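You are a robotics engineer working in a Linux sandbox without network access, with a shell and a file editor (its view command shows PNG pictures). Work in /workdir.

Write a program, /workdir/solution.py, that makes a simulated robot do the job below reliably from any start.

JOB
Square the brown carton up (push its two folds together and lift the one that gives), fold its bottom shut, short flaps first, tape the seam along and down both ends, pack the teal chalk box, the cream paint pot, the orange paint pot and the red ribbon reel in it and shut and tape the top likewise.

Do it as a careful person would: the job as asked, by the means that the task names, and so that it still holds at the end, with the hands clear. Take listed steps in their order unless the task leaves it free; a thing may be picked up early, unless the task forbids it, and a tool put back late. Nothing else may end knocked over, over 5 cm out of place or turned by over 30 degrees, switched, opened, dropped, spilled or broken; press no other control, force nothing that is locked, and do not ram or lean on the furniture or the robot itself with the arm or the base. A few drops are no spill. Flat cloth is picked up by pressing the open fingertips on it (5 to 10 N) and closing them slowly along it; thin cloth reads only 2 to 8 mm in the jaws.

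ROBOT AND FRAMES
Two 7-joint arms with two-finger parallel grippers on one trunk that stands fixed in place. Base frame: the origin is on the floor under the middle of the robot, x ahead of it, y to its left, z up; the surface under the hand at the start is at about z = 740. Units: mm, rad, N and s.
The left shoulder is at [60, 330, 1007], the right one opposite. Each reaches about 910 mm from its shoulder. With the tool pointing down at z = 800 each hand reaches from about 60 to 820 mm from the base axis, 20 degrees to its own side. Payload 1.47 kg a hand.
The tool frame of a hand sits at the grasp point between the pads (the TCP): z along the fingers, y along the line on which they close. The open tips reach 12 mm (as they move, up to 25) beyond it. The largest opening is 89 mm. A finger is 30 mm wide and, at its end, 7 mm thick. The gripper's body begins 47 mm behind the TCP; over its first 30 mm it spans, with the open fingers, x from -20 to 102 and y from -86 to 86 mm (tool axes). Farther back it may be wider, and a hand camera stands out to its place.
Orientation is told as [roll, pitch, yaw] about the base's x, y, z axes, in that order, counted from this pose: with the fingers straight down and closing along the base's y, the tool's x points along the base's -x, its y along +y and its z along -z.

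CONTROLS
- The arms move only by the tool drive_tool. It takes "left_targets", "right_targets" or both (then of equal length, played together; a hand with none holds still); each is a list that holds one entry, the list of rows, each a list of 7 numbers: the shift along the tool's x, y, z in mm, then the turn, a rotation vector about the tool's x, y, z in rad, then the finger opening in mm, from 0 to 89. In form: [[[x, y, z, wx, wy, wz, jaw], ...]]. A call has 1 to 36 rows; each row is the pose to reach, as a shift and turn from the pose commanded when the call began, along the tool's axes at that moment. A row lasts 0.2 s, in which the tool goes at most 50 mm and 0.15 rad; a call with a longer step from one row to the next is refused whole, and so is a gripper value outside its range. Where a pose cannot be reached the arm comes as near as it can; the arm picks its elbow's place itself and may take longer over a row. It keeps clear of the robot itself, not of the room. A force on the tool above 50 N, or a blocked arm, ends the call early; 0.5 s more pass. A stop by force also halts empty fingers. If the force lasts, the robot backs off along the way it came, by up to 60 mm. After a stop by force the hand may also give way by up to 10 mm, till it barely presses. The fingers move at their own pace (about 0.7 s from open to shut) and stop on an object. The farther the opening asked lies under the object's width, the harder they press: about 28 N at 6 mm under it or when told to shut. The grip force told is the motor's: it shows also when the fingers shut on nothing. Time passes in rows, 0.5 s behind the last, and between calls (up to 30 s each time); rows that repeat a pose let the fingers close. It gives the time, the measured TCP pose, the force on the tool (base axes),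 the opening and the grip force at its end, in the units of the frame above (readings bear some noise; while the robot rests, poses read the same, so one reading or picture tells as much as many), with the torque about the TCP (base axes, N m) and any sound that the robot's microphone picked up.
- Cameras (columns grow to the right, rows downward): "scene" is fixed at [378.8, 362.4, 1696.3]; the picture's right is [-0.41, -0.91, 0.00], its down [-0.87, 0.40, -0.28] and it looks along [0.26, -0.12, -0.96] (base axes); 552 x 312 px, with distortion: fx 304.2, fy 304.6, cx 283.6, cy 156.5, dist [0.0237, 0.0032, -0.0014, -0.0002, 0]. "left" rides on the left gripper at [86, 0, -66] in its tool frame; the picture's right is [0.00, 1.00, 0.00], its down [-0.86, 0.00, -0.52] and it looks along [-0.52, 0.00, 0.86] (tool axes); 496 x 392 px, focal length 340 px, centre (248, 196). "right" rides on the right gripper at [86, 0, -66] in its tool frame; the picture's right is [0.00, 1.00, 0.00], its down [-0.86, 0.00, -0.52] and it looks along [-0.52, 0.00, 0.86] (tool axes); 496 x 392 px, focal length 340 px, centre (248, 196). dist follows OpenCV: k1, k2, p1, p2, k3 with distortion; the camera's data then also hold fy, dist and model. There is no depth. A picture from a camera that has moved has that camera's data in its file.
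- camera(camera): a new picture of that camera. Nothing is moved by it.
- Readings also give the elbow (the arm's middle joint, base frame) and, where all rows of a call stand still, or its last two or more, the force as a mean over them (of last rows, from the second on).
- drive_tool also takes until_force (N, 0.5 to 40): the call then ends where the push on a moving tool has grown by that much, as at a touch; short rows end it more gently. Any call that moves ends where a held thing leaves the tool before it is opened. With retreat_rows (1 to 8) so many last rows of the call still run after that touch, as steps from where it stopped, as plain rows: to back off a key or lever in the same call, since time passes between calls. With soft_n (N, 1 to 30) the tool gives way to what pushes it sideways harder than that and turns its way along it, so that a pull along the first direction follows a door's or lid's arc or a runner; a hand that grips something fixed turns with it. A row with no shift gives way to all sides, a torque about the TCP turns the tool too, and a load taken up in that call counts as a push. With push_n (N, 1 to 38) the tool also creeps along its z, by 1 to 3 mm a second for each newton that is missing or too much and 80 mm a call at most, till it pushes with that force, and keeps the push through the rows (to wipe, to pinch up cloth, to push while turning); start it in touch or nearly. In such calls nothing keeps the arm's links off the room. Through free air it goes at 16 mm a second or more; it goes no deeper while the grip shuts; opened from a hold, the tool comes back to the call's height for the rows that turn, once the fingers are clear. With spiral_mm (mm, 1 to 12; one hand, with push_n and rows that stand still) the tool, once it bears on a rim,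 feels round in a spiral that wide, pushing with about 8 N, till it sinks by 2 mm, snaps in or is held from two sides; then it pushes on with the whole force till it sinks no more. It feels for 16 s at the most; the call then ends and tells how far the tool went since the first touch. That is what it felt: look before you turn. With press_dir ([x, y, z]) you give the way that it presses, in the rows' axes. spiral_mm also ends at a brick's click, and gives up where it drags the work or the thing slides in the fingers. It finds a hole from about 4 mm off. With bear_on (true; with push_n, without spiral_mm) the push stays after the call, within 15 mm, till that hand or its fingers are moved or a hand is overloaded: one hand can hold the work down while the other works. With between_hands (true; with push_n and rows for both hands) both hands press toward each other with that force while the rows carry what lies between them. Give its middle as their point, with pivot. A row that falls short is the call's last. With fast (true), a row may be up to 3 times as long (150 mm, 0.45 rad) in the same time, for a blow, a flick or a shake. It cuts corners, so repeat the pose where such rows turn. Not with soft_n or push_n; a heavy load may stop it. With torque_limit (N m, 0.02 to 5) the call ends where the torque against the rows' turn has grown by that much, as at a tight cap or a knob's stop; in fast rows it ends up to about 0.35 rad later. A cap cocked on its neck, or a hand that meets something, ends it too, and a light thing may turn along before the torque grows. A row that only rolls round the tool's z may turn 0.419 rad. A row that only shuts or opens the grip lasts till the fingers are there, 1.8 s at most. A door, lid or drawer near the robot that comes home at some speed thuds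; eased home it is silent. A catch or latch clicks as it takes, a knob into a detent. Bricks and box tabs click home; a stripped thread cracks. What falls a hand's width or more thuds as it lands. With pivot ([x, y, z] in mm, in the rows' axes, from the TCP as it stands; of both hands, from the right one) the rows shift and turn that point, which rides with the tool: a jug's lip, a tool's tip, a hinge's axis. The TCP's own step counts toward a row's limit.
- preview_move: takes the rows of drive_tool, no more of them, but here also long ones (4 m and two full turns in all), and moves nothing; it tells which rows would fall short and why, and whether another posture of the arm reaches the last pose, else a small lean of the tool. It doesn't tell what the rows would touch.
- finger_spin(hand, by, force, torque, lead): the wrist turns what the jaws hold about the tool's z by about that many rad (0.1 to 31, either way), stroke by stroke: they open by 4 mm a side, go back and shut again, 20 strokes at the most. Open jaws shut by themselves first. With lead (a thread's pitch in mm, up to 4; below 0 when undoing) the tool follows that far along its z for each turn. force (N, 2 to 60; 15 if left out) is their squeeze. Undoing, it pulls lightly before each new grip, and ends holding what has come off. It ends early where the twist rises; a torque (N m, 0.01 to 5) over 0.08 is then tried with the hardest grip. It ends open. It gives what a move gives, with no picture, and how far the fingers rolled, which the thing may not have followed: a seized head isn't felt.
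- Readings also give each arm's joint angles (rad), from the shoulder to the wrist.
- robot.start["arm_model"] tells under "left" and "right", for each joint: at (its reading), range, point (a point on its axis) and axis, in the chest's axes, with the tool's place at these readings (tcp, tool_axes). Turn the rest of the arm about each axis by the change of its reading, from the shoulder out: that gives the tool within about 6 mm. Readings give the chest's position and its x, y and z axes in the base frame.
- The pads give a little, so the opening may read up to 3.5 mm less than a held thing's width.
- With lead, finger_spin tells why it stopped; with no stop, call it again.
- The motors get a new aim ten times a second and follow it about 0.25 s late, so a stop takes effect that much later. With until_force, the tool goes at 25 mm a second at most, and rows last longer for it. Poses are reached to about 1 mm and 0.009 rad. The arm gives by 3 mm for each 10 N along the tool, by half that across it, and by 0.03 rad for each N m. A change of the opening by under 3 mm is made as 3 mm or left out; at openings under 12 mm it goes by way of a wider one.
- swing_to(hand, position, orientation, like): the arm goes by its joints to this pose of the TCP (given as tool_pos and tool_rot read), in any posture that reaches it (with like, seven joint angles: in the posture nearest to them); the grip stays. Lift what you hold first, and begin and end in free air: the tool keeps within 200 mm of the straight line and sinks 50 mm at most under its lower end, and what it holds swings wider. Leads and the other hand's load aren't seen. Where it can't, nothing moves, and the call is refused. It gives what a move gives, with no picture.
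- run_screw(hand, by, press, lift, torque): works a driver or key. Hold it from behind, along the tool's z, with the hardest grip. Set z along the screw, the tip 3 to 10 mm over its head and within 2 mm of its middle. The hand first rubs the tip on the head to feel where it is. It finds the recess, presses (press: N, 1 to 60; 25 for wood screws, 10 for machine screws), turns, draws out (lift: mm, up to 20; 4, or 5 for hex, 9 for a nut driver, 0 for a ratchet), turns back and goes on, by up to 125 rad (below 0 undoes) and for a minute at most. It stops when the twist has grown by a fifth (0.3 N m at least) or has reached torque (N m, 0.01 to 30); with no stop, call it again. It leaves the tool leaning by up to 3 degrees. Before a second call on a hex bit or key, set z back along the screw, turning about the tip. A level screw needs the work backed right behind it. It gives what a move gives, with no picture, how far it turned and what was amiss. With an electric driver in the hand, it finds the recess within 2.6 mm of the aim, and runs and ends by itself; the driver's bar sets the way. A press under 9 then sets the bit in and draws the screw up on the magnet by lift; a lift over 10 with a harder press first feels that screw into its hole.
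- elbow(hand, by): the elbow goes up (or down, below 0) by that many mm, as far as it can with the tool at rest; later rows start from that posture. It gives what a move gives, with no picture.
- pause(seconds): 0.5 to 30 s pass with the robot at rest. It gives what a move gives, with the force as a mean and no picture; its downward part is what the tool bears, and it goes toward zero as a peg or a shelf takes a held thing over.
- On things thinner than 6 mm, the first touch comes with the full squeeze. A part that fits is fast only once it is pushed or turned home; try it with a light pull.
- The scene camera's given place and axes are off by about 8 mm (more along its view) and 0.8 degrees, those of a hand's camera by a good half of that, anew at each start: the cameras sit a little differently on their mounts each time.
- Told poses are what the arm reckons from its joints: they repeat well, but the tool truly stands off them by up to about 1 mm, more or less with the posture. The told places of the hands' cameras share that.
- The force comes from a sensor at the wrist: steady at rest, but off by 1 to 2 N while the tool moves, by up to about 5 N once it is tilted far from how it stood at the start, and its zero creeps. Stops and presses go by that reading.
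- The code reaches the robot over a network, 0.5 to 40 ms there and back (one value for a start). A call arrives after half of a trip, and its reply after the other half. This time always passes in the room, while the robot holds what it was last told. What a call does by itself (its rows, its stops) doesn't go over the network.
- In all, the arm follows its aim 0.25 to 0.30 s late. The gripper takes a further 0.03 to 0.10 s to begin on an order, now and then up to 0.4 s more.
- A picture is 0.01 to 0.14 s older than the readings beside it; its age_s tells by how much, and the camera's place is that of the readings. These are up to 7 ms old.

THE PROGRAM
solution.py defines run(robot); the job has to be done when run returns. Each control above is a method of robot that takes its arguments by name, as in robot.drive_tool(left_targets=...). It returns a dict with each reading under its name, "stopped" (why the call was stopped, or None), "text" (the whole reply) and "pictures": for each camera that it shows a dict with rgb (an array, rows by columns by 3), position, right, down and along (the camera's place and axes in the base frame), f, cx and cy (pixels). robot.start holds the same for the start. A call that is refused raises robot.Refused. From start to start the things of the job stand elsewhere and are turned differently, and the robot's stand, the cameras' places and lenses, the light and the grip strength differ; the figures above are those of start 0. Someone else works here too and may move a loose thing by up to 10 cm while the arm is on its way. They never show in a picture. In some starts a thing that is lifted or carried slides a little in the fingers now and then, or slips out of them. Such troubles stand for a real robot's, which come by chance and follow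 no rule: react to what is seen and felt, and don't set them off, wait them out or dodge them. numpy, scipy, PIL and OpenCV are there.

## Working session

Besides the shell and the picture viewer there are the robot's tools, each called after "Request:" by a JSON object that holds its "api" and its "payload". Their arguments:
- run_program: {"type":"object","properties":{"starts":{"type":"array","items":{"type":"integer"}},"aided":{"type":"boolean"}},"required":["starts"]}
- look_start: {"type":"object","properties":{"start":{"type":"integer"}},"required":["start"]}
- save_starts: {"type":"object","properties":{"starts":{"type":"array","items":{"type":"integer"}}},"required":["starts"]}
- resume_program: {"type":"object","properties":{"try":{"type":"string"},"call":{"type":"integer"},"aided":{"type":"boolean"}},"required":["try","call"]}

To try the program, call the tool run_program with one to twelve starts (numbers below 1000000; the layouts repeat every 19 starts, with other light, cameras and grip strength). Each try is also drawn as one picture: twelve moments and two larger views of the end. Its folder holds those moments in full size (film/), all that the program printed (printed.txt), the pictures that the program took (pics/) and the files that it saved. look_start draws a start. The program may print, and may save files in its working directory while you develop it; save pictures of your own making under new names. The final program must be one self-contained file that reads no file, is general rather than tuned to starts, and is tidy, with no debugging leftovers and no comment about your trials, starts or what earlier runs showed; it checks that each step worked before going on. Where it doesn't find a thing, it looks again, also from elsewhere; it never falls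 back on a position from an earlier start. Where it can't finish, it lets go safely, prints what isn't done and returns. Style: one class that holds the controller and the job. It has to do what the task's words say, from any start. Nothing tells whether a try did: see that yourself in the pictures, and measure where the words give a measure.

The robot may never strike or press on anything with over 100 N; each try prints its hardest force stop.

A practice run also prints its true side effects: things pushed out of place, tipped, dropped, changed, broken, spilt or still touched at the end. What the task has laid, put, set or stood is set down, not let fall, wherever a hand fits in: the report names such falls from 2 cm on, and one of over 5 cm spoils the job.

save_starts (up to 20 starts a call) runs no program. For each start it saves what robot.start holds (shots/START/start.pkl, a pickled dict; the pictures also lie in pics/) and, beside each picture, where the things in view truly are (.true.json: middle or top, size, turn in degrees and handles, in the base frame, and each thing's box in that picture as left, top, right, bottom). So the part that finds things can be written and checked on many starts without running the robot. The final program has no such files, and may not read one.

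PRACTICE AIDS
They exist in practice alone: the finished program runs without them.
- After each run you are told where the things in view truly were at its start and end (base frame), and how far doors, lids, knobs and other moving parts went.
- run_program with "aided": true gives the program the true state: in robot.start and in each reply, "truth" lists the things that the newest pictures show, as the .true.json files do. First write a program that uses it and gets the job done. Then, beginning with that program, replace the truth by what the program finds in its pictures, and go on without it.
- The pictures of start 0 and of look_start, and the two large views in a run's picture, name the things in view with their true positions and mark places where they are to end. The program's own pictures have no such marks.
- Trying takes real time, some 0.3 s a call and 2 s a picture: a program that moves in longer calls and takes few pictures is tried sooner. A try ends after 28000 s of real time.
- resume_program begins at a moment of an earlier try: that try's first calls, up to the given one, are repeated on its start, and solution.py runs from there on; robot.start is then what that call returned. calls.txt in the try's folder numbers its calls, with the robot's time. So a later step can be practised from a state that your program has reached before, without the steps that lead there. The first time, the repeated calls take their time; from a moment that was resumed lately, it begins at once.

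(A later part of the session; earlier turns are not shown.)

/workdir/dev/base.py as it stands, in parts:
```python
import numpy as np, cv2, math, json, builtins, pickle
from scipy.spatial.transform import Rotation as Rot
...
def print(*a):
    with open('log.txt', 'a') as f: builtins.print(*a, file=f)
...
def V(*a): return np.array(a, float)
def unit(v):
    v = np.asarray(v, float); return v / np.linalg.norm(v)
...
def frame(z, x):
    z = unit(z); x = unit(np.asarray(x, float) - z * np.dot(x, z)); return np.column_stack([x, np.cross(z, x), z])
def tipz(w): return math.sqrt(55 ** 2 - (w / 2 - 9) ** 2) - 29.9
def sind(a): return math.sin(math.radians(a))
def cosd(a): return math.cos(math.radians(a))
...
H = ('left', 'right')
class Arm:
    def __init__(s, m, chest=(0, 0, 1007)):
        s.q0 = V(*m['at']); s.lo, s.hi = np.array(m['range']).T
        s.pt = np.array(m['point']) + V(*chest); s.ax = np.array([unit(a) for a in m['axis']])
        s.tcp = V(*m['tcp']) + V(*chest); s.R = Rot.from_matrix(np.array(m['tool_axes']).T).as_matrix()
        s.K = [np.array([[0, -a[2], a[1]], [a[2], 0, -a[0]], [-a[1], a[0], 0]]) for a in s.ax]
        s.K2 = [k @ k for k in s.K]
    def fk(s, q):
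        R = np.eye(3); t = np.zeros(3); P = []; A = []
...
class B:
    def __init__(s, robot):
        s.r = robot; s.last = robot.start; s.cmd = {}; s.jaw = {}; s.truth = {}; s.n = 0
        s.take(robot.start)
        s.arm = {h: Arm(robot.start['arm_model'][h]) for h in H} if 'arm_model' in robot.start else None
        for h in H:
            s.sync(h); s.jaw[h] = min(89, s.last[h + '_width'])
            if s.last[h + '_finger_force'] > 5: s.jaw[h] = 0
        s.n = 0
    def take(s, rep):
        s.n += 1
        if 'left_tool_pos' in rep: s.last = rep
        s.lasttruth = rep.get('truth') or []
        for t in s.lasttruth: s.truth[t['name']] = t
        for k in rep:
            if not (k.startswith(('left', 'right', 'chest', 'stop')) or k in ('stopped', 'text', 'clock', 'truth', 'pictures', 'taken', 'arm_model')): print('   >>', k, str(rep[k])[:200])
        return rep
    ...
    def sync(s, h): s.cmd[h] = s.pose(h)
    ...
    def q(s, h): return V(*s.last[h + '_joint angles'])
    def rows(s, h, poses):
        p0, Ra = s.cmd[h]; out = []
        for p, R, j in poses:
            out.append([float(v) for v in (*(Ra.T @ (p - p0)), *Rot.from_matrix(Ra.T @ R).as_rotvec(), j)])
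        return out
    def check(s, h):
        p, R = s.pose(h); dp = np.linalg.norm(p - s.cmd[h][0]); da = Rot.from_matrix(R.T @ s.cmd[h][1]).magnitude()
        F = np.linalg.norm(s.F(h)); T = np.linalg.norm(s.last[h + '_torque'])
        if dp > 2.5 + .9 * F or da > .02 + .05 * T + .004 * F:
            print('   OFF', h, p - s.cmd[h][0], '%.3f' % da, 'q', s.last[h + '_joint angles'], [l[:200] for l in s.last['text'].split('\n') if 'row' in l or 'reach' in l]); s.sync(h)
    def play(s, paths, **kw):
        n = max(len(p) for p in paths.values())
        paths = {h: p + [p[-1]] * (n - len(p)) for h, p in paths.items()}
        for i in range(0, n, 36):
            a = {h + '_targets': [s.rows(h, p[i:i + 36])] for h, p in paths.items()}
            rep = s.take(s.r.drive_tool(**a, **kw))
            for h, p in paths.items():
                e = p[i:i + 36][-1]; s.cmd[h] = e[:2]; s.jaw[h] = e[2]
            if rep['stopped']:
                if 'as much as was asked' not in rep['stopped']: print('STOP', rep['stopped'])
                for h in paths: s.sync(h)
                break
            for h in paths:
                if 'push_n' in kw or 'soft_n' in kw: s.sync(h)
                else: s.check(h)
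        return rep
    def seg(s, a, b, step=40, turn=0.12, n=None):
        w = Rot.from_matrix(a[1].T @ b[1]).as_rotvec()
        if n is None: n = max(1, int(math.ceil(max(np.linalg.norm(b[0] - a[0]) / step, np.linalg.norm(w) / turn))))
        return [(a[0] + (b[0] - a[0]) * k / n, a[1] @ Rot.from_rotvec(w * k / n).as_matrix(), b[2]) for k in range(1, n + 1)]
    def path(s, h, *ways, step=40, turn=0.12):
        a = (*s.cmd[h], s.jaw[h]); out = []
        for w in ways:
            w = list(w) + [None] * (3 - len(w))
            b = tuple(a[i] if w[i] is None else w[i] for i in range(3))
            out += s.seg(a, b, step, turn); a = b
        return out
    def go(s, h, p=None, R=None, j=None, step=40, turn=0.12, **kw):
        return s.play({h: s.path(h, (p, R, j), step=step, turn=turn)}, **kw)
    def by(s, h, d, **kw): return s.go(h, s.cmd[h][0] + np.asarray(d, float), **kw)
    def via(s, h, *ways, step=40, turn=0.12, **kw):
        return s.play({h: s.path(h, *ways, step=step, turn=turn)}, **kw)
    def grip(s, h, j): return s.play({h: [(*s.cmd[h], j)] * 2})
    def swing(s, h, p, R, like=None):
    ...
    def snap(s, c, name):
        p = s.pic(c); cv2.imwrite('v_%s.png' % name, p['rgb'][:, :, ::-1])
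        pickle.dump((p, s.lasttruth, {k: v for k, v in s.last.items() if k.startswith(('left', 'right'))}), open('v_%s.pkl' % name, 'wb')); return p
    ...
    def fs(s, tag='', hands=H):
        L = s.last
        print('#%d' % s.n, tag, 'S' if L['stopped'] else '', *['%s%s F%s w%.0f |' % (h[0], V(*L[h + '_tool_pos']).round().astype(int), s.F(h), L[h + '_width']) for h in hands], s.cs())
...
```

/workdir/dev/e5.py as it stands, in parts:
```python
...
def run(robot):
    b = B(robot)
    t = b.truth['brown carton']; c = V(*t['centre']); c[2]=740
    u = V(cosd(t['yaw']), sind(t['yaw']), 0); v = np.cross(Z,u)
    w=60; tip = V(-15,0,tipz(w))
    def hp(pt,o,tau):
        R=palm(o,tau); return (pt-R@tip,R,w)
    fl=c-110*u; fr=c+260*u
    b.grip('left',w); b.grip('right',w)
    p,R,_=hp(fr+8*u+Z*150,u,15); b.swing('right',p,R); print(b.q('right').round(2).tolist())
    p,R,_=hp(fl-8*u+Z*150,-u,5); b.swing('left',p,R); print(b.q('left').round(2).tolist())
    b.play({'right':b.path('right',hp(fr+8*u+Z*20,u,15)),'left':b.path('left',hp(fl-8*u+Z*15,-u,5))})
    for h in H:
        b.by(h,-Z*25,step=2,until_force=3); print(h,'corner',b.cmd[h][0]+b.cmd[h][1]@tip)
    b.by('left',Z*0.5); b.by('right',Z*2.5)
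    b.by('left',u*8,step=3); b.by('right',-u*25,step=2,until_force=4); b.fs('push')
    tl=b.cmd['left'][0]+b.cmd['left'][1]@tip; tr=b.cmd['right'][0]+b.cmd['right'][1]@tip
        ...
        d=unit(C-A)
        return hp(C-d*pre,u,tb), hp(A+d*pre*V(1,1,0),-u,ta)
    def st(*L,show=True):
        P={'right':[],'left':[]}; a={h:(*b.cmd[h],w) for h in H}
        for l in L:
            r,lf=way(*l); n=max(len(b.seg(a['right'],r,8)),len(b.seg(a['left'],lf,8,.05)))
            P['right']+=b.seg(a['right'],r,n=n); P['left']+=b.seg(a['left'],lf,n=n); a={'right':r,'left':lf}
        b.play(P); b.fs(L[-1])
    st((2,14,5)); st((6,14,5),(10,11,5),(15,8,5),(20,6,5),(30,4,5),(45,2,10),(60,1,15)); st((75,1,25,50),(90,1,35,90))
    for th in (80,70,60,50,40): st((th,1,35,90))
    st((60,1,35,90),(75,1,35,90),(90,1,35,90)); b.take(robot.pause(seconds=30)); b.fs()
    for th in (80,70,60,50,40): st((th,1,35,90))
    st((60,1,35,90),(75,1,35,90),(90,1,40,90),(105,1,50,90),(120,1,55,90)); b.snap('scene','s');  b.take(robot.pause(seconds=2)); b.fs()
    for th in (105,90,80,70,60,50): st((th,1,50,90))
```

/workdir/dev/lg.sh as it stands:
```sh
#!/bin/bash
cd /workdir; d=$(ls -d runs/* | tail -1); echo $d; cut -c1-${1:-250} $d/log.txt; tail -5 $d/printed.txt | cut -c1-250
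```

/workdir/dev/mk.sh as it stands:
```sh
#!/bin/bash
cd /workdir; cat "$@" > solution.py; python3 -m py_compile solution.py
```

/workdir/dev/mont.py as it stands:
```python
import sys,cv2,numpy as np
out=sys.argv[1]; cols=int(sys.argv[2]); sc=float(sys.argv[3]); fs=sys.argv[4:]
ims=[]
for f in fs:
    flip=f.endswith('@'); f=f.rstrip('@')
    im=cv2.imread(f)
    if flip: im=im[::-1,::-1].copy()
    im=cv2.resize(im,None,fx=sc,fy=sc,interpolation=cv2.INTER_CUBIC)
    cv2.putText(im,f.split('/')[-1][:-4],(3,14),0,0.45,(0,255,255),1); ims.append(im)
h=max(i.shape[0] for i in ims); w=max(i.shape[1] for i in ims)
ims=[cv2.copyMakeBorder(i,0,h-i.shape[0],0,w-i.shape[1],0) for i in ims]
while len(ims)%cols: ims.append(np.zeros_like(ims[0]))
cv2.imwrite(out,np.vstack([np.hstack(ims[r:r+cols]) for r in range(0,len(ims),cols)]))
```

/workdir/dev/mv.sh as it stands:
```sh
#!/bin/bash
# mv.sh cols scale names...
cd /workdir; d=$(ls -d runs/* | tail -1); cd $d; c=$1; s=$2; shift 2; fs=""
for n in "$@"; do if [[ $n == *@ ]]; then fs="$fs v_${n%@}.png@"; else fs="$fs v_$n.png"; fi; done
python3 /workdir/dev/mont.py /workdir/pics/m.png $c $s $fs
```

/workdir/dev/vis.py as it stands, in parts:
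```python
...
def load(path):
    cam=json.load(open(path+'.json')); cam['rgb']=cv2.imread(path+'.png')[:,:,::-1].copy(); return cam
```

```bash
cd /workdir
python3 - <<'E'
s=open('dev/e5.py').read()
a=s.index("    st((2,14,5)); st((6")
s=s[:a]+'''    st((2,14,5)); st((6,14,5),(10,11,5),(15,8,5),(20,6,5),(30,4,5),(45,2,8),(60,1,10)); st((75,1,15,30),(85,1,20,60))
    sh=60
    def C(th,r): return tr+u*(sh-150+r*cosd(th))+Z*(r*sind(th)-150*sind(2))
    b.go('right',*hp(C(88,146),u,15),step=3); b.fs('press')
    b.via('left',(b.cmd['left'][0]-u*10-Z*3,),(b.cmd['left'][0]-u*30+Z*60,),(b.cmd['left'][0]-u*70+Z*200,),step=20); b.fs('left off')
    for top in (120,135,150):
        for th in range(95,top+1,10 if top==120 else 20):
            b.go('right',*hp(C(th,147),u,15),step=5); b.fs(th,['right'])
        b.go('right',*hp(C(top,147),u,15),step=5); b.fs(top,['right'])
        for th in range(top-15,74,-15):
            b.go('right',*hp(C(th,150),u,15),step=5); b.fs(th,['right'])
    b.by('right',u*40,step=5); b.fs(); b.take(robot.pause(seconds=10)); b.fs()
'''
s=s.replace("b.grip('left',w); b.grip('right',w)","b.grip('left',w-10); b.grip('right',w-10); b.grip('left',w); b.grip('right',w)")
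open('dev/e5.py','w').write(s)
E
dev/mk.sh dev/base.py dev/e5.py
```

```text
(no output)
```

Request:
{"api": "run_program", "payload": {"starts": [1], "aided": true}}

```text
start 1: the program ran to its end; ended at 100 s after 44 calls; force stops 0; side effects: none; picture: runs/016_start1/film.png
truly, at the start (base frame, mm): brown carton middle [499.0, 70.0, 742.0], turned -95.0 degrees; teal chalk box middle [579.0, 355.0, 752.0], turned 55.0 degrees; brown carton inside top [457.0, 73.0, 819.0], turned -95.0 degrees; cream paint pot middle [490.0, 285.0, 767.0], turned 79.0 degrees; orange paint pot middle [388.0, 333.0, 767.0], turned 154.0 degrees; red ribbon reel middle [592.0, 251.0, 755.0], turned 109.0 degrees; brown carton back wall middle [487.0, -80.0, 751.0], turned to 178.0 degrees (shut 90.0, open 0.0); brown carton back bottom flap middle [401.0, -73.0, 751.0], turned to 0.0 degrees (shut 90.0, open 0.0); brown carton back top flap middle [573.0, -87.0, 751.0], turned to 0.0 degrees (shut 90.0, open 0.0); brown carton front bottom flap middle [413.0, 76.0, 742.0], turned to -0.0 degrees (shut 90.0, open 0.0); brown carton left wall middle [502.0, 105.0, 748.0], turned to 2.0 degrees (shut 90.0, open 0.0); brown carton left bottom flap middle [420.0, 111.0, 748.0], turned to 0.0 degrees (shut 90.0, open 0.0); brown carton front top flap middle [585.0, 63.0, 742.0], turned to -0.0 degrees (shut 90.0, open 0.0); red tape gun middle [459.0, -300.0, 769.0], turned 14.0 degrees; brown carton left top flap middle [584.0, 98.0, 748.0], turned to 0.0 degrees (shut 90.0, open 0.0); carton leaflet middle [784.0, 4.0, 873.0], turned -85.0 degrees
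truly, at the end (base frame, mm): brown carton middle [524.0, 267.0, 742.0], turned -96.0 degrees; teal chalk box middle [585.0, 422.0, 752.0], turned 58.0 degrees; brown carton inside top [483.0, 272.0, 818.0], turned -96.0 degrees; cream paint pot middle [507.0, 403.0, 767.0], turned 75.0 degrees; orange paint pot middle [385.0, 338.0, 767.0], turned 157.0 degrees; red ribbon reel middle [628.0, 393.0, 755.0], turned 75.0 degrees; brown carton back wall middle [511.0, 147.0, 835.0], turned to 143.5 degrees (shut 90.0, open 0.0); brown carton back bottom flap middle [425.0, 157.0, 835.0], turned to 0.0 degrees (shut 90.0, open 0.0); brown carton back top flap middle [597.0, 138.0, 835.0], turned to 0.0 degrees (shut 90.0, open 0.0); red tape gun middle [455.0, -308.0, 769.0], turned 9.0 degrees; brown carton left wall middle [530.0, 317.0, 790.0], turned to 36.5 degrees (shut 90.0, open 0.0); brown carton right wall middle [506.0, 96.0, 787.0], turned to 36.5 degrees (shut 90.0, open 0.0); brown carton left bottom flap middle [448.0, 326.0, 790.0], turned to 0.0 degrees (shut 90.0, open 0.0); brown carton right bottom flap middle [424.0, 106.0, 787.0], turned to -0.0 degrees (shut 90.0, open 0.0); brown carton left top flap middle [612.0, 308.0, 790.0], turned to 0.0 degrees (shut 90.0, open 0.0); brown carton right top flap middle [588.0, 88.0, 787.0], turned to -0.0 degrees (shut 90.0, open 0.0)
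truly, parts that move: brown carton back wall turns from 90 (shut) to 0 (open) degrees: 178 at the start, 58 to 178 on the way, 143.5 at the end; brown carton back bottom flap turns from 90 (shut) to 0 (open) degrees: 0 at the start, 0 to 0 on the way, 0 at the end; brown carton back top flap turns from 90 (shut) to 0 (open) degrees: 0 at the start, 0 to 0 on the way, 0 at the end; brown carton front bottom flap turns from 90 (shut) to 0 (open) degrees: -0 at the start, -0 to 0.1 on the way, 0.1 at the end; brown carton left wall turns from 90 (shut) to 0 (open) degrees: 2 at the start, 2 to 122 on the way, 36.5 at the end; brown carton left bottom flap turns from 90 (shut) to 0 (open) degrees: 0 at the start, 0 to 0 on the way, 0 at the end; brown carton front top flap turns from 90 (shut) to 0 (open) degrees: -0 at the start, -0 to -0 on the way, 0 at the end; brown carton left top flap turns from 90 (shut) to 0 (open) degrees: 0 at the start, 0 to 0 on the way, 0 at the end
```

```bash
cd /workdir; dev/lg.sh
```

```text
runs/016_start1
[0.16, -0.1, 0.0, 2.36, 0.35, 0.84, 1.59]
[0.14, 0.06, 0.1, 2.15, 0.1, 0.93, 1.66]
left corner [509.5 187.6 742.7]
right corner [ 476.  -196.7  748.1]
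#13 push S l[511 198 763] F[ 0.5  0.7 -0.3] w60 | r[ 475 -207  766] F[ 0.1 -0.8 -0.7] w60 | C[500  72 742] y-95 t0 lW=2
[0.3 0.1 3.2] [ 0.   2.1 10.2] 367.9361755701851
#14 (2, 14, 5)  l[513 198 763] F[ 2.2 21.   1.4] w60 | r[ 476 -206  766] F[ -3.4 -21.8   2.7] w61 | C[501  72 742] y-95 t0 lW=2
STOP stopped in row 11 (right hand): the held thing left the tool; the commanded pose is now the measured one
#15 (60, 1, 10) S l[513 200 763] F[0.6 2.8 0.1] w60 | r[ 476 -194  823] F[-0.2 -3.6 -0.4] w60 | C[501  73 745] y-95 t2 lW=20.5
#16 (85, 1, 20, 60)  l[505 141 765] F[ 1.1  2.2 -1.7] w60 | r[ 482 -134  910] F[-1.3 -1.6  3.4] w59 | C[495   7 747] y-94 t3 lW=88.2
#17 press  l[506 142 766] F[ 0.8  5.7 -1.5] w60 | r[ 483 -122  911] F[-1.9 -5.8  5.6] w60 | C[495   7 747] y-94 t3 lW=92.6
#18 left off  l[510 210 965] F[ 0.1 -0.4 -0.2] w60 | r[ 483 -120  911] F[-0.2 -1.1  4.3] w59 | C[495   8 742] y-94 t0 lW=90.6
#19 95  r[ 485 -103  910] F[-0.3 -1.1  2.7] w59 | C[495   8 742] y-94 t0 lW=97
#20 105  r[486 -78 905] F[-0.2 -0.6  2.2] w59 | C[495   8 742] y-94 t0 lW=107
#21 115  r[489 -54 896] F[-0.9  0.3  2.4] w59 | C[495   8 742] y-94 t0 lW=117
#22 120  r[489 -42 890] F[-0.7  0.3  1.8] w59 | C[495   8 742] y-94 t0 lW=122
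#23 105  r[486 -77 907] F[ 0.  -0.7  0.3] w59 | C[496  12 742] y-94 t0 lW=105.6
#24 90  r[ 483 -116  911] F[ 0.5 -0.1  0.3] w59 | C[496  13 742] y-94 t0 lW=90.2
#25 75  r[ 480 -155  907] F[ 0.4 -0.3  0.1] w59 | C[496  14 742] y-94 t0 lW=75
#26 95  r[ 484 -103  908] F[ 0.4 -0.6 -0.2] w59 | C[500  59 742] y-95 t0 lW=77.5
#27 115  r[490 -49 909] F[-4.1  1.2 18.7] w62 | C[501  63 742] y-95 t0 lW=96.4
STOP stopped in row 7 (right hand): the held thing left the tool; the commanded pose is now the measured one
#28 135 S r[491 -28 878] F[ 0.1  0.1 -0.2] w58 | C[505 104 742] y-95 t0 lW=90.4
#29 135  r[491 -14 865] F[ 0.5 -0.6 -0.5] w60 | C[508 127 742] y-95 t0 lW=85.4
#30 120  r[489 -43 892] F[ 0.2 -0.3 -0.9] w60 | C[508 128 742] y-95 t0 lW=73.9
#31 105  r[486 -79 906] F[ 0.4 -0.1 -0.4] w60 | C[508 128 742] y-95 t0 lW=63.2
#32 90  r[ 483 -117  911] F[ 0.   0.3 -0.1] w60 | C[508 128 742] y-95 t0 lW=63.2
#33 75  r[ 479 -156  907] F[-0.2  0.1 -0.1] w60 | C[508 128 742] y-95 t0 lW=63.2
#34 95  r[ 484 -104  908] F[ 0.3  0.  -0.2] w60 | C[508 128 742] y-95 t0 lW=63.2
#35 115  r[488 -56 895] F[-0.6 -0.8  1. ] w60 | C[509 145 742] y-95 t0 lW=60.3
#36 135  r[491 -13 865] F[ 0.  -1.   0.5] w60 | C[520 224 742] y-96 t0 lW=42
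#37 150  r[493  10 834] F[-0.1 -0.5  0.3] w60 | C[524 267 742] y-96 t0 lW=27.5
#38 135  r[492 -12 868] F[-0.1 -0.1  0. ] w60 | C[524 267 742] y-96 t0 lW=36.5
#39 120  r[489 -43 891] F[ 0.4 -0.2 -0.1] w60 | C[524 267 742] y-96 t0 lW=36.5
#40 105  r[485 -79 906] F[-0.2 -0.1 -0.3] w60 | C[524 267 742] y-96 t0 lW=36.5
#41 90  r[ 482 -118  911] F[-0.1 -0.3 -0.2] w60 | C[524 267 742] y-96 t0 lW=36.5
#42 75  r[ 479 -156  906] F[ 0.  -0.2 -0.2] w60 | C[524 267 742] y-96 t0 lW=36.5
#43   l[511 209 965] F[ 0.2 -0.2 -0.1] w60 | r[ 475 -196  906] F[-0.1 -0.1 -0.4] w60 | C[524 267 742] y-96 t0 lW=36.5
#44   l[511 209 965] F[ 0.3 -0.4  0.1] w60 | r[ 475 -196  906] F[ 0.   0.  -0.3] w60 | C[524 267 742] y-96 t0 lW=36.5
```

```bash
cd /workdir
python3 - <<'E'
s=open('dev/base.py').read()
old=s[s.index("    def play(s, paths"):s.index("    def seg(s")]
new='''    def play(s, paths, **kw):
        n = max(len(p) for p in paths.values())
        paths = {h: p + [p[-1]] * (n - len(p)) for h, p in paths.items()}
        i = 0
        while i < n:
            a = {h + '_targets': [s.rows(h, p[i:i + 36])] for h, p in paths.items()}
            rep = s.take(s.r.drive_tool(**a, **kw))
            for h, p in paths.items():
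                e = p[i:i + 36][-1]; s.cmd[h] = e[:2]; s.jaw[h] = e[2]
            if rep['stopped']:
                if 'as much as was asked' not in rep['stopped']: print('STOP', rep['stopped'][:80])
                for h in paths: s.sync(h)
                if 'held thing left' in rep['stopped'] and 'until_force' not in kw:
                    i += max(0, int(re.search(r'row (\\d+)', rep['stopped']).group(1)) - 2); continue
                break
            for h in paths:
                if 'push_n' in kw or 'soft_n' in kw: s.sync(h)
                else: s.check(h)
            i += 36
        return rep
    def duo(s, *ways, step=40, turn=.12, **kw):
        a = {h: (*s.cmd[h], s.jaw[h]) for h in H}; P = {h: [] for h in H}
        for w in ways:
            w = dict(zip(H, w)); n = max(len(s.seg(a[h], w[h], step, turn)) for h in H)
            for h in H: P[h] += s.seg(a[h], w[h], n=n)
            a = w
        return s.play(P, **kw)
'''
s=s.replace(old,new).replace("import numpy as np, cv2,","import numpy as np, re, cv2,")
s+='''
def palm(o, tau, d=-Z, cam=1): return frame(d*cosd(tau)-o*sind(tau), o*cam)
def hp(pt,o,tau,d=-Z,cam=1,w=60):
    R=palm(o,tau,d,cam); return (pt-R@V(-13.6*cam,0,tipz(w)),R,w)
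'''
open('dev/base.py','w').write(s)
E
cat > dev/e6.py <<'E'
def square(b, top=140):
    t = b.truth['brown carton']; c = V(*t['centre']); c[2]=740
    u = V(cosd(t['yaw']), sind(t['yaw']), 0); v = np.cross(Z,u)
    fl=c-110*u; fr=c+260*u
    L=lambda p,ta=5: hp(p,-u,ta); Rr=lambda p: hp(p,u,15,cam=-1)
    b.swing('right',*Rr(fr+8*u+Z*150)[:2]); b.swing('left',*L(fl-8*u+Z*150)[:2])
    b.duo((L(fl-8*u+Z*15),Rr(fr+8*u+Z*20)))
    for h in H: b.by(h,-Z*25,step=2,until_force=3)
    b.by('left',Z*0.5); b.by('right',Z*2.0)
    b.by('left',u*8,step=3); b.by('right',-u*25,step=2,until_force=4); b.fs('push')
    tl=b.cmd['left'][0]+b.cmd['left'][1]@V(-13.6,0,tipz(60)); tr=b.cmd['right'][0]+b.cmd['right'][1]@V(13.6,0,tipz(60))
    print(tl-fl,tr-fr,(tr-tl)@u)
    def way(th,pre,ta,sh=0):
        za=30*(sind(ta)-sind(5)); ph=math.degrees(math.asin(za/220))
        A=tl+u*sh+Z*za
        C=tr+u*(sh-150*(1-cosd(th-ph)))+Z*(150*(sind(th-ph)-sind(2))-min(2,th/20))
        d=unit(C-A)
        return L(A+d*pre*V(1,1,0),ta), Rr(C-d*pre)
    def st(*W): b.duo(*[way(*w) for w in W],step=6,turn=.04); b.fs(W[-1])
    st((2,14,5)); st((6,14,5),(10,11,5)); st((15,8,5),(20,6,5)); st((30,4,5),(45,2,5,20),(60,1,5,50)); st((75,1,9,90),(88,1,15,110))
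    sh=110
    def C(th,r): return tr+u*(sh-150+r*cosd(th))+Z*(r*sind(th)-150*sind(2))
    b.go('right',*Rr(C(87,145.5)),step=3); b.fs('press')
    b.via('left',(b.cmd['left'][0]-u*10-Z*3,),(b.cmd['left'][0]-u*30+Z*60,),(b.cmd['left'][0]-u*70+Z*200,),step=20); b.fs('left off')
    for ths in ([95,105,115],[125,top-5,top]):
        b.via('right',*[Rr(C(th,146.5)) for th in ths],step=6); b.fs(ths,['right'])
    for th in (125,110,100,90,80):
        b.go('right',*Rr(C(th,147.5)),step=6); b.fs(th,['right'])
    b.by('right',u*10+Z*10,step=4); b.fs(); b.by('right',Z*50); b.take(b.r.pause(seconds=10)); b.fs()
def run(robot):
    b = B(robot)
    square(b)
    print(robot.preview_move(right_targets=[[[0,0,-20,0,0,0,60]]]))
    b.snap('scene','s'); b.fs()
E
dev/mk.sh dev/base.py dev/e6.py
```

```text
(no output)
```

Request:
{"api": "run_program", "payload": {"starts": [1], "aided": true}}

```text
start 1: the program ran to its end; ended at 60 s after 30 calls; force stops 0; side effects: none; picture: runs/017_start1/film.png
truly, at the start (base frame, mm): brown carton middle [499.0, 70.0, 742.0], turned -95.0 degrees; teal chalk box middle [579.0, 355.0, 752.0], turned 55.0 degrees; brown carton inside top [457.0, 73.0, 819.0], turned -95.0 degrees; cream paint pot middle [490.0, 285.0, 767.0], turned 79.0 degrees; orange paint pot middle [388.0, 333.0, 767.0], turned 154.0 degrees; red ribbon reel middle [592.0, 251.0, 755.0], turned 109.0 degrees; brown carton back wall middle [487.0, -80.0, 751.0], turned to 178.0 degrees (shut 90.0, open 0.0); brown carton back bottom flap middle [401.0, -73.0, 751.0], turned to 0.0 degrees (shut 90.0, open 0.0); brown carton back top flap middle [573.0, -87.0, 751.0], turned to 0.0 degrees (shut 90.0, open 0.0); brown carton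 front bottom flap middle [413.0, 76.0, 742.0], turned to -0.0 degrees (shut 90.0, open 0.0); brown carton left wall middle [502.0, 105.0, 748.0], turned to 2.0 degrees (shut 90.0, open 0.0); brown carton left bottom flap middle [420.0, 111.0, 748.0], turned to 0.0 degrees (shut 90.0, open 0.0); brown carton front top flap middle [585.0, 63.0, 742.0], turned to -0.0 degrees (shut 90.0, open 0.0); red tape gun middle [459.0, -300.0, 769.0], turned 14.0 degrees; brown carton left top flap middle [584.0, 98.0, 748.0], turned to 0.0 degrees (shut 90.0, open 0.0); carton leaflet middle [784.0, 4.0, 873.0], turned -85.0 degrees
truly, at the end (base frame, mm): brown carton middle [498.0, -22.0, 742.0], turned -95.0 degrees; teal chalk box middle [579.0, 355.0, 752.0], turned 55.0 degrees; cream paint pot middle [490.0, 285.0, 767.0], turned 79.0 degrees; orange paint pot middle [388.0, 333.0, 767.0], turned 154.0 degrees; red ribbon reel middle [592.0, 251.0, 755.0], turned 109.0 degrees; brown carton right wall middle [487.0, -144.0, 818.0], turned to 82.0 degrees (shut 90.0, open 0.0); brown carton left wall middle [508.0, 79.0, 818.0], turned to 82.0 degrees (shut 90.0, open 0.0); brown carton right bottom flap middle [405.0, -136.0, 818.0], turned to -0.0 degrees (shut 90.0, open 0.0); brown carton back wall middle [496.0, -43.0, 894.0], turned to 98.0 degrees (shut 90.0, open 0.0); brown carton left bottom flap middle [425.0, 86.0, 818.0], turned to 0.0 degrees (shut 90.0, open 0.0); brown carton right top flap middle [569.0, -152.0, 818.0], turned to -0.0 degrees (shut 90.0, open 0.0); brown carton left top flap middle [590.0, 71.0, 818.0], turned to 0.0 degrees (shut 90.0, open 0.0); brown carton back bottom flap middle [410.0, -35.0, 894.0], turned to 0.0 degrees (shut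 90.0, open 0.0); brown carton back top flap middle [582.0, -51.0, 894.0], turned to 0.0 degrees (shut 90.0, open 0.0); red tape gun middle [455.0, -306.0, 769.0], turned 7.0 degrees; brown carton front bottom flap middle [412.0, -14.0, 742.0], turned to 0.0 degrees (shut 90.0, open 0.0)
truly, parts that move: brown carton back wall turns from 90 (shut) to 0 (open) degrees: 178 at the start, 45 to 178 on the way, 98 at the end; brown carton back bottom flap turns from 90 (shut) to 0 (open) degrees: 0 at the start, 0 to 0 on the way, 0 at the end; brown carton back top flap turns from 90 (shut) to 0 (open) degrees: 0 at the start, 0 to 0 on the way, 0 at the end; brown carton front bottom flap turns from 90 (shut) to 0 (open) degrees: -0 at the start, -0 to 0.1 on the way, 0 at the end; brown carton left wall turns from 90 (shut) to 0 (open) degrees: 2 at the start, 2 to 135 on the way, 82 at the end; brown carton left bottom flap turns from 90 (shut) to 0 (open) degrees: 0 at the start, 0 to 0 on the way, 0 at the end; brown carton front top flap turns from 90 (shut) to 0 (open) degrees: -0 at the start, -0 to 0.1 on the way, 0.1 at the end; brown carton left top flap turns from 90 (shut) to 0 (open) degrees: 0 at the start, 0 to 0 on the way, 0 at the end
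```

```bash
cd /workdir; dev/lg.sh 900
```

```text
runs/017_start1
#9 push S l[510 197 763] F[ 0.6  0.6 -0.1] w60 | r[ 474 -208  766] F[-0.2 -0.9 -0.5] w60 | C[499  70 742] y-95 t0 lW=2
[-0.  -0.1  3.1] [-0.5 -0.5  9.6] 370.4211098604968
#10 (2, 14, 5)  l[511 196 763] F[ 1.6 20.9  1.8] w60 | r[ 475 -207  766] F[ -3.  -21.9   3.3] w61 | C[500  70 742] y-95 t0 lW=2
#11 (10, 11, 5)  l[512 197 762] F[ 2.  16.6  1.5] w60 | r[ 475 -205  785] F[ -1.3 -17.3   1. ] w60 | C[500  71 742] y-95 t0 lW=9
STOP stopped in row 6 (right hand): the held thing left the tool; the commanded pose 
#13 (20, 6, 5)  l[511 197 762] F[ 2.1 13.9  0.5] w60 | r[ 476 -199  811] F[ -1.5 -13.    2.1] w61 | C[500  71 742] y-95 t0 lW=19.3
#14 (60, 1, 5, 50)  l[506 147 762] F[ 1.2  6.  -0.4] w60 | r[ 477 -183  891] F[-1.1 -3.9  3.7] w60 | C[496  19 742] y-94 t0 lW=61.2
#15 (88, 1, 15, 110)  l[503  93 765] F[ 1.8  9.7 -1.2] w60 | r[ 477 -179  911] F[-1.4 -8.6  3.1] w60 | C[491 -47 746] y-95 t2 lW=90.8
#16 press  l[503  93 764] F[ 1.9 10.3 -1.2] w60 | r[ 477 -178  910] F[-3.2 -8.9  7. ] w60 | C[491 -47 745] y-95 t2 lW=90.9
#17 left off  l[506 157 965] F[ 0.1  0.1 -0.1] w60 | r[ 478 -174  911] F[-1.  -0.9  6. ] w60 | C[491 -46 742] y-94 t0 lW=90.5
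#18 [95, 105, 115]  r[ 483 -105  895] F[-0.3 -0.3  1.2] w60 | C[491 -46 742] y-94 t0 lW=118.2
#19 [125, 135, 140]  r[491 -55 868] F[-2.  -6.2 17.9] w62 | C[498 -32 742] y-95 t0 lW=135
STOP stopped in row 4 (right hand): the held thing left the tool; the commanded pose 
#21 125  r[485 -84 882] F[-0.2 -0.2 -0.2] w59 | C[498 -23 742] y-95 t0 lW=120.8
#22 110  r[ 482 -118  900] F[ 0.3 -0.4 -0.4] w59 | C[498 -23 742] y-95 t0 lW=104.7
#23 100  r[ 480 -143  906] F[-0.2  0.  -0.1] w59 | C[498 -22 742] y-95 t0 lW=94.7
#24 90  r[ 478 -168  909] F[-0.3 -0.2  0. ] w59 | C[498 -22 742] y-95 t0 lW=84.5
#25 80  r[ 475 -194  907] F[ 0.1  0.2 -0.4] w58 | C[498 -22 742] y-95 t0 lW=82
#26   l[506 157 965] F[ 0.2 -0.1 -0.1] w60 | r[ 474 -204  917] F[-0.2 -0.2 -0.6] w58 | C[498 -22 742] y-95 t0 lW=82
#28   l[506 157 965] F[0.  0.1 0.1] w60 | r[ 475 -204  967] F[ 0.3 -0.3 -0.9] w58 | C[498 -22 742] y-95 t0 lW=82
{'stopped': None, 'text': 'every row is in reach', 'every row is in reach': '', 'truth': [{'name': 'brown carton', 'centre': [498.0, -22.0, 742.0], 'size': [220.0, 96.0, 4.0], 'yaw': -95.0, 'tilt': 0, 'foot_top_z': [740.0, 743.0]}, {'name': 'teal chalk box', 'centre': [579.0, 355.0, 752.0], 'size': [88.0, 50.0, 24.0], 'yaw': 55.0, 'tilt': 0, 'foot_top_z': [740.0, 764.0]}, {'name': 'brown carton inside', 'top': [456.0, -18.0, 818.0], 'size': [208.0, 138.0], 'yaw': -95.0}, {'name': 'cream paint pot', 'centre': [490.0, 285.0, 767.0], 'size': [47.0, 47.0, 54.0], 'yaw': 79.0, 'tilt': 0, 'foot_top_z': [740.0, 794.0]}, {'name': 'orange paint pot', 'centre': [388.0, 333.0, 767.0], 'size': [47.0, 47.0, 54.0], 'yaw': 154.0, 'tilt': 0, 'foot_top_z': [740.0, 794.0]}, {'name': 'red ribbon reel', 'centre': [592.0, 251.0, 755.0], 'size': [54.0, 54.0, 31.0], 'yaw': 109.0, 'tilt': 0, 'foot_top_z': [740.0
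#29   l[506 157 965] F[0.  0.1 0.1] w60 | r[ 475 -204  967] F[ 0.3 -0.3 -0.9] w58 | C[498 -22 742] y-95 t0 lW=82
```

```bash
cd /workdir
tail -4 runs/017_start1/calls.txt; python3 - <<'E'
import pickle,json,numpy as np
m=pickle.load(open('shots/1/start.pkl','rb'))['arm_model']
for h in m:
    print(h,{k:np.round(v,2).tolist() for k,v in m[h].items()})
s=open('dev/base.py').read()
s=s.replace("s.arm = {h: Arm(robot.start['arm_model'][h]) for h in H} if 'arm_model' in robot.start else None","s.arm = {h: Arm(robot.start.get('arm_model', MODEL)[h]) for h in H}")
s=s.replace("class Arm:","MODEL = %r\nclass Arm:"%json.loads(json.dumps(m,default=lambda a:np.asarray(a).tolist())))
open('dev/base.py','w').write(s)
E
cat > dev/e7.py <<'E'
def lineup(b, c, u, d, gap):
    return hp(c-u*(113.5+gap),-u,20,d), hp(c+u*(113.5+gap),u,20,d)
def run(robot):
    b = B(robot); b.jaw={h:60 for h in H}
    t = b.truth['brown carton']; th=82
    u = V(cosd(t['yaw']), sind(t['yaw']), 0); v = np.cross(Z,u)
    c = V(*t['centre']); c[2]=740+78.5; c+=u*75*cosd(th)
    D=lambda ph: v*sind(ph)-Z*cosd(ph)
    l,r=lineup(b,c+Z*150,u,D(45),25)
    b.swing('left',*l[:2]); b.swing('right',*r[:2]); print(b.q('left').round(2).tolist(),b.q('right').round(2).tolist())
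    b.duo(lineup(b,c,u,D(45),25)); b.fs('beside')
    b.duo(lineup(b,c,u,D(45),0),step=6); b.fs('touch')
    b.duo(lineup(b,c,u,D(45),-4),step=2); b.fs('squeeze')
    b.duo(lineup(b,c+Z*75,u,D(45),-4),step=15); b.fs('lift'); b.snap('scene','a')
    b.duo(*[lineup(b,c+Z*75,u,D(p),-4) for p in range(40,-46,-5)],turn=.1); b.fs('turn'); b.snap('scene','b'); print(b.q('left').round(2).tolist(),b.q('right').round(2).tolist())
    e=c.copy(); e[2]=740+124
    b.duo(lineup(b,e+Z*4,u,D(-45),-4),step=10); b.fs('low')
    b.duo(lineup(b,e,u,D(-45),-4),step=2); b.fs('down')
    b.duo(lineup(b,e,u,D(-45),3),step=2); b.fs('open')
    b.duo(lineup(b,e,u,D(-45),25),lineup(b,e+Z*150,u,D(-30),35),step=15); b.fs('away'); b.snap('scene','c'); b.snap('left','l'); b.fs()
    for t in b.lasttruth:
        if 'carton' in t['name']: print(t['name'],t.get('centre'),t.get('now'))
E
dev/mk.sh dev/base.py dev/e7.py
```

```text
27 49.4 s drive_tool
28 59.9 s pause
29 59.9 s preview_move
30 60.0 s cameraTraceback (most recent call last):
  File "<stdin>", line 4, in <module>
    return _wrapfunc(a, 'round', decimals=decimals, out=out)
    return _wrapit(obj, method, *args, **kwds)
    result = getattr(arr, method)(*args, **kwds)
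numpy._core._exceptions._UFuncOutputCastingError: Cannot cast ufunc 'multiply' output from dtype('float64') to dtype('bool') with casting rule 'same_kind'
```

```bash
cd /workdir; python3 - <<'E'
import pickle,json,numpy as np
m=pickle.load(open('shots/1/start.pkl','rb'))['arm_model']
print(m)
s=open('dev/base.py').read()
s=s.replace("s.arm = {h: Arm(robot.start['arm_model'][h]) for h in H} if 'arm_model' in robot.start else None","s.arm = {h: Arm(robot.start.get('arm_model', MODEL)[h]) for h in H}")
s=s.replace("class Arm:","MODEL = %r\nclass Arm:"%json.loads(json.dumps(m,default=lambda a:np.asarray(a).tolist())))
open('dev/base.py','w').write(s)
E
dev/mk.sh dev/base.py dev/e7.py
```

```text
{'left': {'at': [-0.72693, -0.65101, 0.50702, 2.1656, 0.30002, 1.56312, 2.82848], 'range': [[-3.05433, 3.05433], [-2.02458, 2.05949], [-3.05433, 3.05433], [-0.05236, 3.15905], [-3.05433, 3.05433], [-1.65806, 3.10669], [-3.05433, 3.05433]], 'point': [[60.0, 330.0, 0.0], [60.0, 330.0, 0.0], [-72.7, 212.0, 233.1], [-28.5, 217.2, 260.9], [304.9, 301.1, 332.6], [304.9, 301.1, 332.6], [377.3, 324.4, 235.6]], 'axis': [[0.0, 0.0, -1.0], [-0.6645, 0.7473, 0.0], [0.4529, 0.4027, -0.7955], [-0.2922, 0.9099, 0.2943], [-0.9514, -0.3078, 0.007], [-0.3078, 0.9515, -0.0013], [-0.0011, 0.001, 1.0]], 'slides': [False, False, False, False, False, False, False], 'tcp': [377.5, 324.2, 85.8], 'tool_axes': [[-1.0, 0.0001, -0.0011], [0.0001, 1.0, -0.001], [0.0011, -0.001, -1.0]]}, 'right': {'at': [0.48293, -0.00716, 0.09495, 1.93714, 0.0007, 1.21143, -2.56406], 'range': [[-3.05433, 3.05433], [-2.02458, 2.05949], [-3.05433, 3.05433], [-0.05236, 3.15905], [-3.05433, 3.05433], [-1.65806, 3.10669], [-3.05433, 3.05433]], 'point': [[60.0, -330.0, 0.0], [60.0, -330.0, 0.0], [58.1, -331.0, 293.0], [102.1, -302.3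, 293.4], [393.5, -112.3, 245.6], [393.5, -112.3, 245.6], [457.2, -70.8, 148.6]], 'axis': [[0.0, 0.0, 1.0], [-0.4644, 0.8856, 0.0], [-0.0064, -0.0033, 1.0], [-0.5462, 0.8377, -0.0007], [0.7844, 0.5112, -0.3514], [-0.546, 0.8378, 0.0], [0.0002, 0.0001, -1.0]], 'slides': [False, False, False, False, False, False, False], 'tcp': [457.3, -70.8, -1.2], 'tool_axes': [[-1.0, -0.0001, -0.0002], [-0.0001, 1.0, 0.0001], [0.0002, 0.0001, -1.0]]}}
```

Request:
{"api": "resume_program", "payload": {"try": "017_start1", "call": 30, "aided": true}}

```text
start 1: the program ran to its end; ended at 83 s after 15 calls; force stops 0; side effects: none; picture: runs/018_start1/film.png
truly, at the start (base frame, mm): brown carton middle [499.0, 70.0, 742.0], turned -95.0 degrees; teal chalk box middle [579.0, 355.0, 752.0], turned 55.0 degrees; brown carton inside top [457.0, 73.0, 819.0], turned -95.0 degrees; cream paint pot middle [490.0, 285.0, 767.0], turned 79.0 degrees; orange paint pot middle [388.0, 333.0, 767.0], turned 154.0 degrees; red ribbon reel middle [592.0, 251.0, 755.0], turned 109.0 degrees; brown carton back wall middle [487.0, -80.0, 751.0], turned to 178.0 degrees (shut 90.0, open 0.0); brown carton back bottom flap middle [401.0, -73.0, 751.0], turned to 0.0 degrees (shut 90.0, open 0.0); brown carton back top flap middle [573.0, -87.0, 751.0], turned to 0.0 degrees (shut 90.0, open 0.0); brown carton front bottom flap middle [413.0, 76.0, 742.0], turned to -0.0 degrees (shut 90.0, open 0.0); brown carton left wall middle [502.0, 105.0, 748.0], turned to 2.0 degrees (shut 90.0, open 0.0); brown carton left bottom flap middle [420.0, 111.0, 748.0], turned to 0.0 degrees (shut 90.0, open 0.0); brown carton front top flap middle [585.0, 63.0, 742.0], turned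 to -0.0 degrees (shut 90.0, open 0.0); red tape gun middle [459.0, -300.0, 769.0], turned 14.0 degrees; brown carton left top flap middle [584.0, 98.0, 748.0], turned to 0.0 degrees (shut 90.0, open 0.0); carton leaflet middle [784.0, 4.0, 873.0], turned -85.0 degrees
truly, at the end (base frame, mm): brown carton middle [422.0, -26.0, 864.0], turned -95.0 degrees; teal chalk box middle [579.0, 355.0, 752.0], turned 55.0 degrees; brown carton inside top [498.0, -32.0, 906.0], turned -95.0 degrees; cream paint pot middle [490.0, 285.0, 767.0], turned 79.0 degrees; orange paint pot middle [388.0, 333.0, 767.0], turned 154.0 degrees; red ribbon reel middle [592.0, 251.0, 755.0], turned 109.0 degrees; brown carton right bottom flap middle [489.0, -143.0, 946.0], turned to 1.5 degrees (shut 90.0, open 0.0); brown carton left bottom flap middle [507.0, 78.0, 946.0], turned to 1.5 degrees (shut 90.0, open 0.0); brown carton right wall middle [489.0, -144.0, 864.0], turned to 89.5 degrees (shut 90.0, open 0.0); brown carton left wall middle [508.0, 79.0, 864.0], turned to 89.5 degrees (shut 90.0, open 0.0); brown carton back bottom flap middle [575.0, -40.0, 950.0], turned to 0.0 degrees (shut 90.0, open 0.0); brown carton front bottom flap middle [422.0, -26.0, 950.0], turned to 0.0 degrees (shut 90.0, open 0.0); brown carton back wall middle [575.0, -40.0, 864.0], turned to 90.5 degrees (shut 90.0, open 0.0); brown carton right top flap middle [489.0, -144.0, 782.0], turned to -0.0 degrees (shut 90.0, open 0.0); brown carton left top flap middle [508.0, 79.0, 782.0], turned to 0.0 degrees (shut 90.0, open 0.0); red tape gun middle [455.0, -306.0, 769.0], turned 7.0 degrees
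truly, parts that move: brown carton back wall turns from 90 (shut) to 0 (open) degrees: 178 at the start, 45 to 178 on the way, 90.5 at the end; brown carton back bottom flap turns from 90 (shut) to 0 (open) degrees: 0 at the start, 0 to 0 on the way, 0 at the end; brown carton back top flap turns from 90 (shut) to 0 (open) degrees: 0 at the start, 0 to 0 on the way, 0 at the end; brown carton front bottom flap turns from 90 (shut) to 0 (open) degrees: -0 at the start, -0 to 0.1 on the way, 0 at the end; brown carton left wall turns from 90 (shut) to 0 (open) degrees: 2 at the start, 2 to 135 on the way, 89.5 at the end; brown carton left bottom flap turns from 90 (shut) to 0 (open) degrees: 0 at the start, 0 to 4.7 on the way, 1.5 at the end; brown carton front top flap turns from 90 (shut) to 0 (open) degrees: -0 at the start, -0 to 0.1 on the way, 0.1 at the end; brown carton left top flap turns from 90 (shut) to 0 (open) degrees: 0 at the start, 0 to 0 on the way, 0 at the end
```

```bash
cd /workdir; dev/lg.sh; dev/mv.sh 2 1.3 a b c l
```

```text
runs/018_start1
[0.73, -0.25, -0.12, 2.55, 1.36, -0.05, 0.55] [0.5, -0.46, -0.04, 2.85, 0.58, -0.12, 1.35]
#3 beside  l[500 127 828] F[0.7 1.1 0. ] w60 | r[ 473 -189  829] F[ 0.7 -0.3  0.1] w58 | C[498 -22 742] y-95 t0 lW=82
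#4 touch  l[498 103 829] F[0.6 4.8 1. ] w60 | r[ 475 -166  829] F[ 0.4 -4.3  0. ] w59 | C[498 -32 742] y-95 t0 lB=2.4 lW=89.5 rB=3.5
#5 squeeze  l[498 103 829] F[1.3 9.4 1.7] w60 | r[ 476 -166  829] F[ 0.1 -9.   1.2] w59 | C[498 -32 742] y-95 t0 lB=3.8 lW=89.9 rB=3.8
#6 lift  l[498 103 902] F[ 1.   9.7 -0.4] w60 | r[ 475 -166  903] F[-0.6 -9.9 -0.4] w59 | C[498 -33 815] y-95 t0 lB=4.7 lW=89.8 rB=4.4
#8 turn  l[521 101 904] F[0.9 8.9 0. ] w60 | r[ 498 -168  904] F[-0.6 -9.8 -1. ] w59 | C[423 -26 892] y-95 t90 lB=4.5 lW=89.8 rB=3.1
[0.29, 0.79, -0.09, 1.17, 0.52, 1.9, 1.81] [0.16, 0.58, -0.07, 1.53, 0.51, 1.75, 1.79]
#10 low  l[521 101 878] F[0.5 8.9 0. ] w60 | r[ 497 -168  878] F[ -0.7 -10.3  -1.7] w59 | C[422 -26 867] y-95 t90 lB=4.4 lW=89.9 rB=2.8 rW=89.9
#11 down  l[521 100 876] F[0.  8.7 4.9] w61 | r[ 498 -168  875] F[ -0.7 -10.7   0.8] w59 | C[423 -26 864] y-95 t90 lB=3.1 lW=89.4 rB=4 rW=89.4
#12 open  l[520 102 874] F[-0.1 -1.7  0.1] w60 | r[ 495 -169  874] F[ 0.  -0.5 -0.5] w58 | C[422 -26 864] y-95 t90 lB=1.5 lW=89.5 rB=1.9 rW=89.5
#13 away  l[ 519  135 1026] F[ 0.  -1.2 -0.1] w60 | r[ 489 -201 1027] F[-0.2  0.1 -0.3] w58 | C[422 -26 864] y-95 t90 lB=1.5 lW=89.5 rB=1.5 rW=89.5
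#15   l[ 519  135 1026] F[ 0.  -1.2 -0.1] w60 | r[ 489 -201 1027] F[-0.2  0.1 -0.3] w58 | C[422 -26 864] y-95 t90 lB=1.5 lW=89.5 rB=1.5 rW=89.5
brown carton [422.0, -26.0, 864.0] None
brown carton inside None None
brown carton right bottom flap [489.0, -143.0, 946.0] 1.5
brown carton left bottom flap [507.0, 78.0, 946.0] 1.5
brown carton right wall [489.0, -144.0, 864.0] 89.5
brown carton left wall [508.0, 79.0, 864.0] 89.5
brown carton back bottom flap [575.0, -40.0, 950.0] 0.0
brown carton front bottom flap [422.0, -26.0, 950.0] 0.0
brown carton back wall [575.0, -40.0, 864.0] 90.5
brown carton right top flap [489.0, -144.0, 782.0] -0.0
brown carton left top flap [508.0, 79.0, 782.0] 0.0
```

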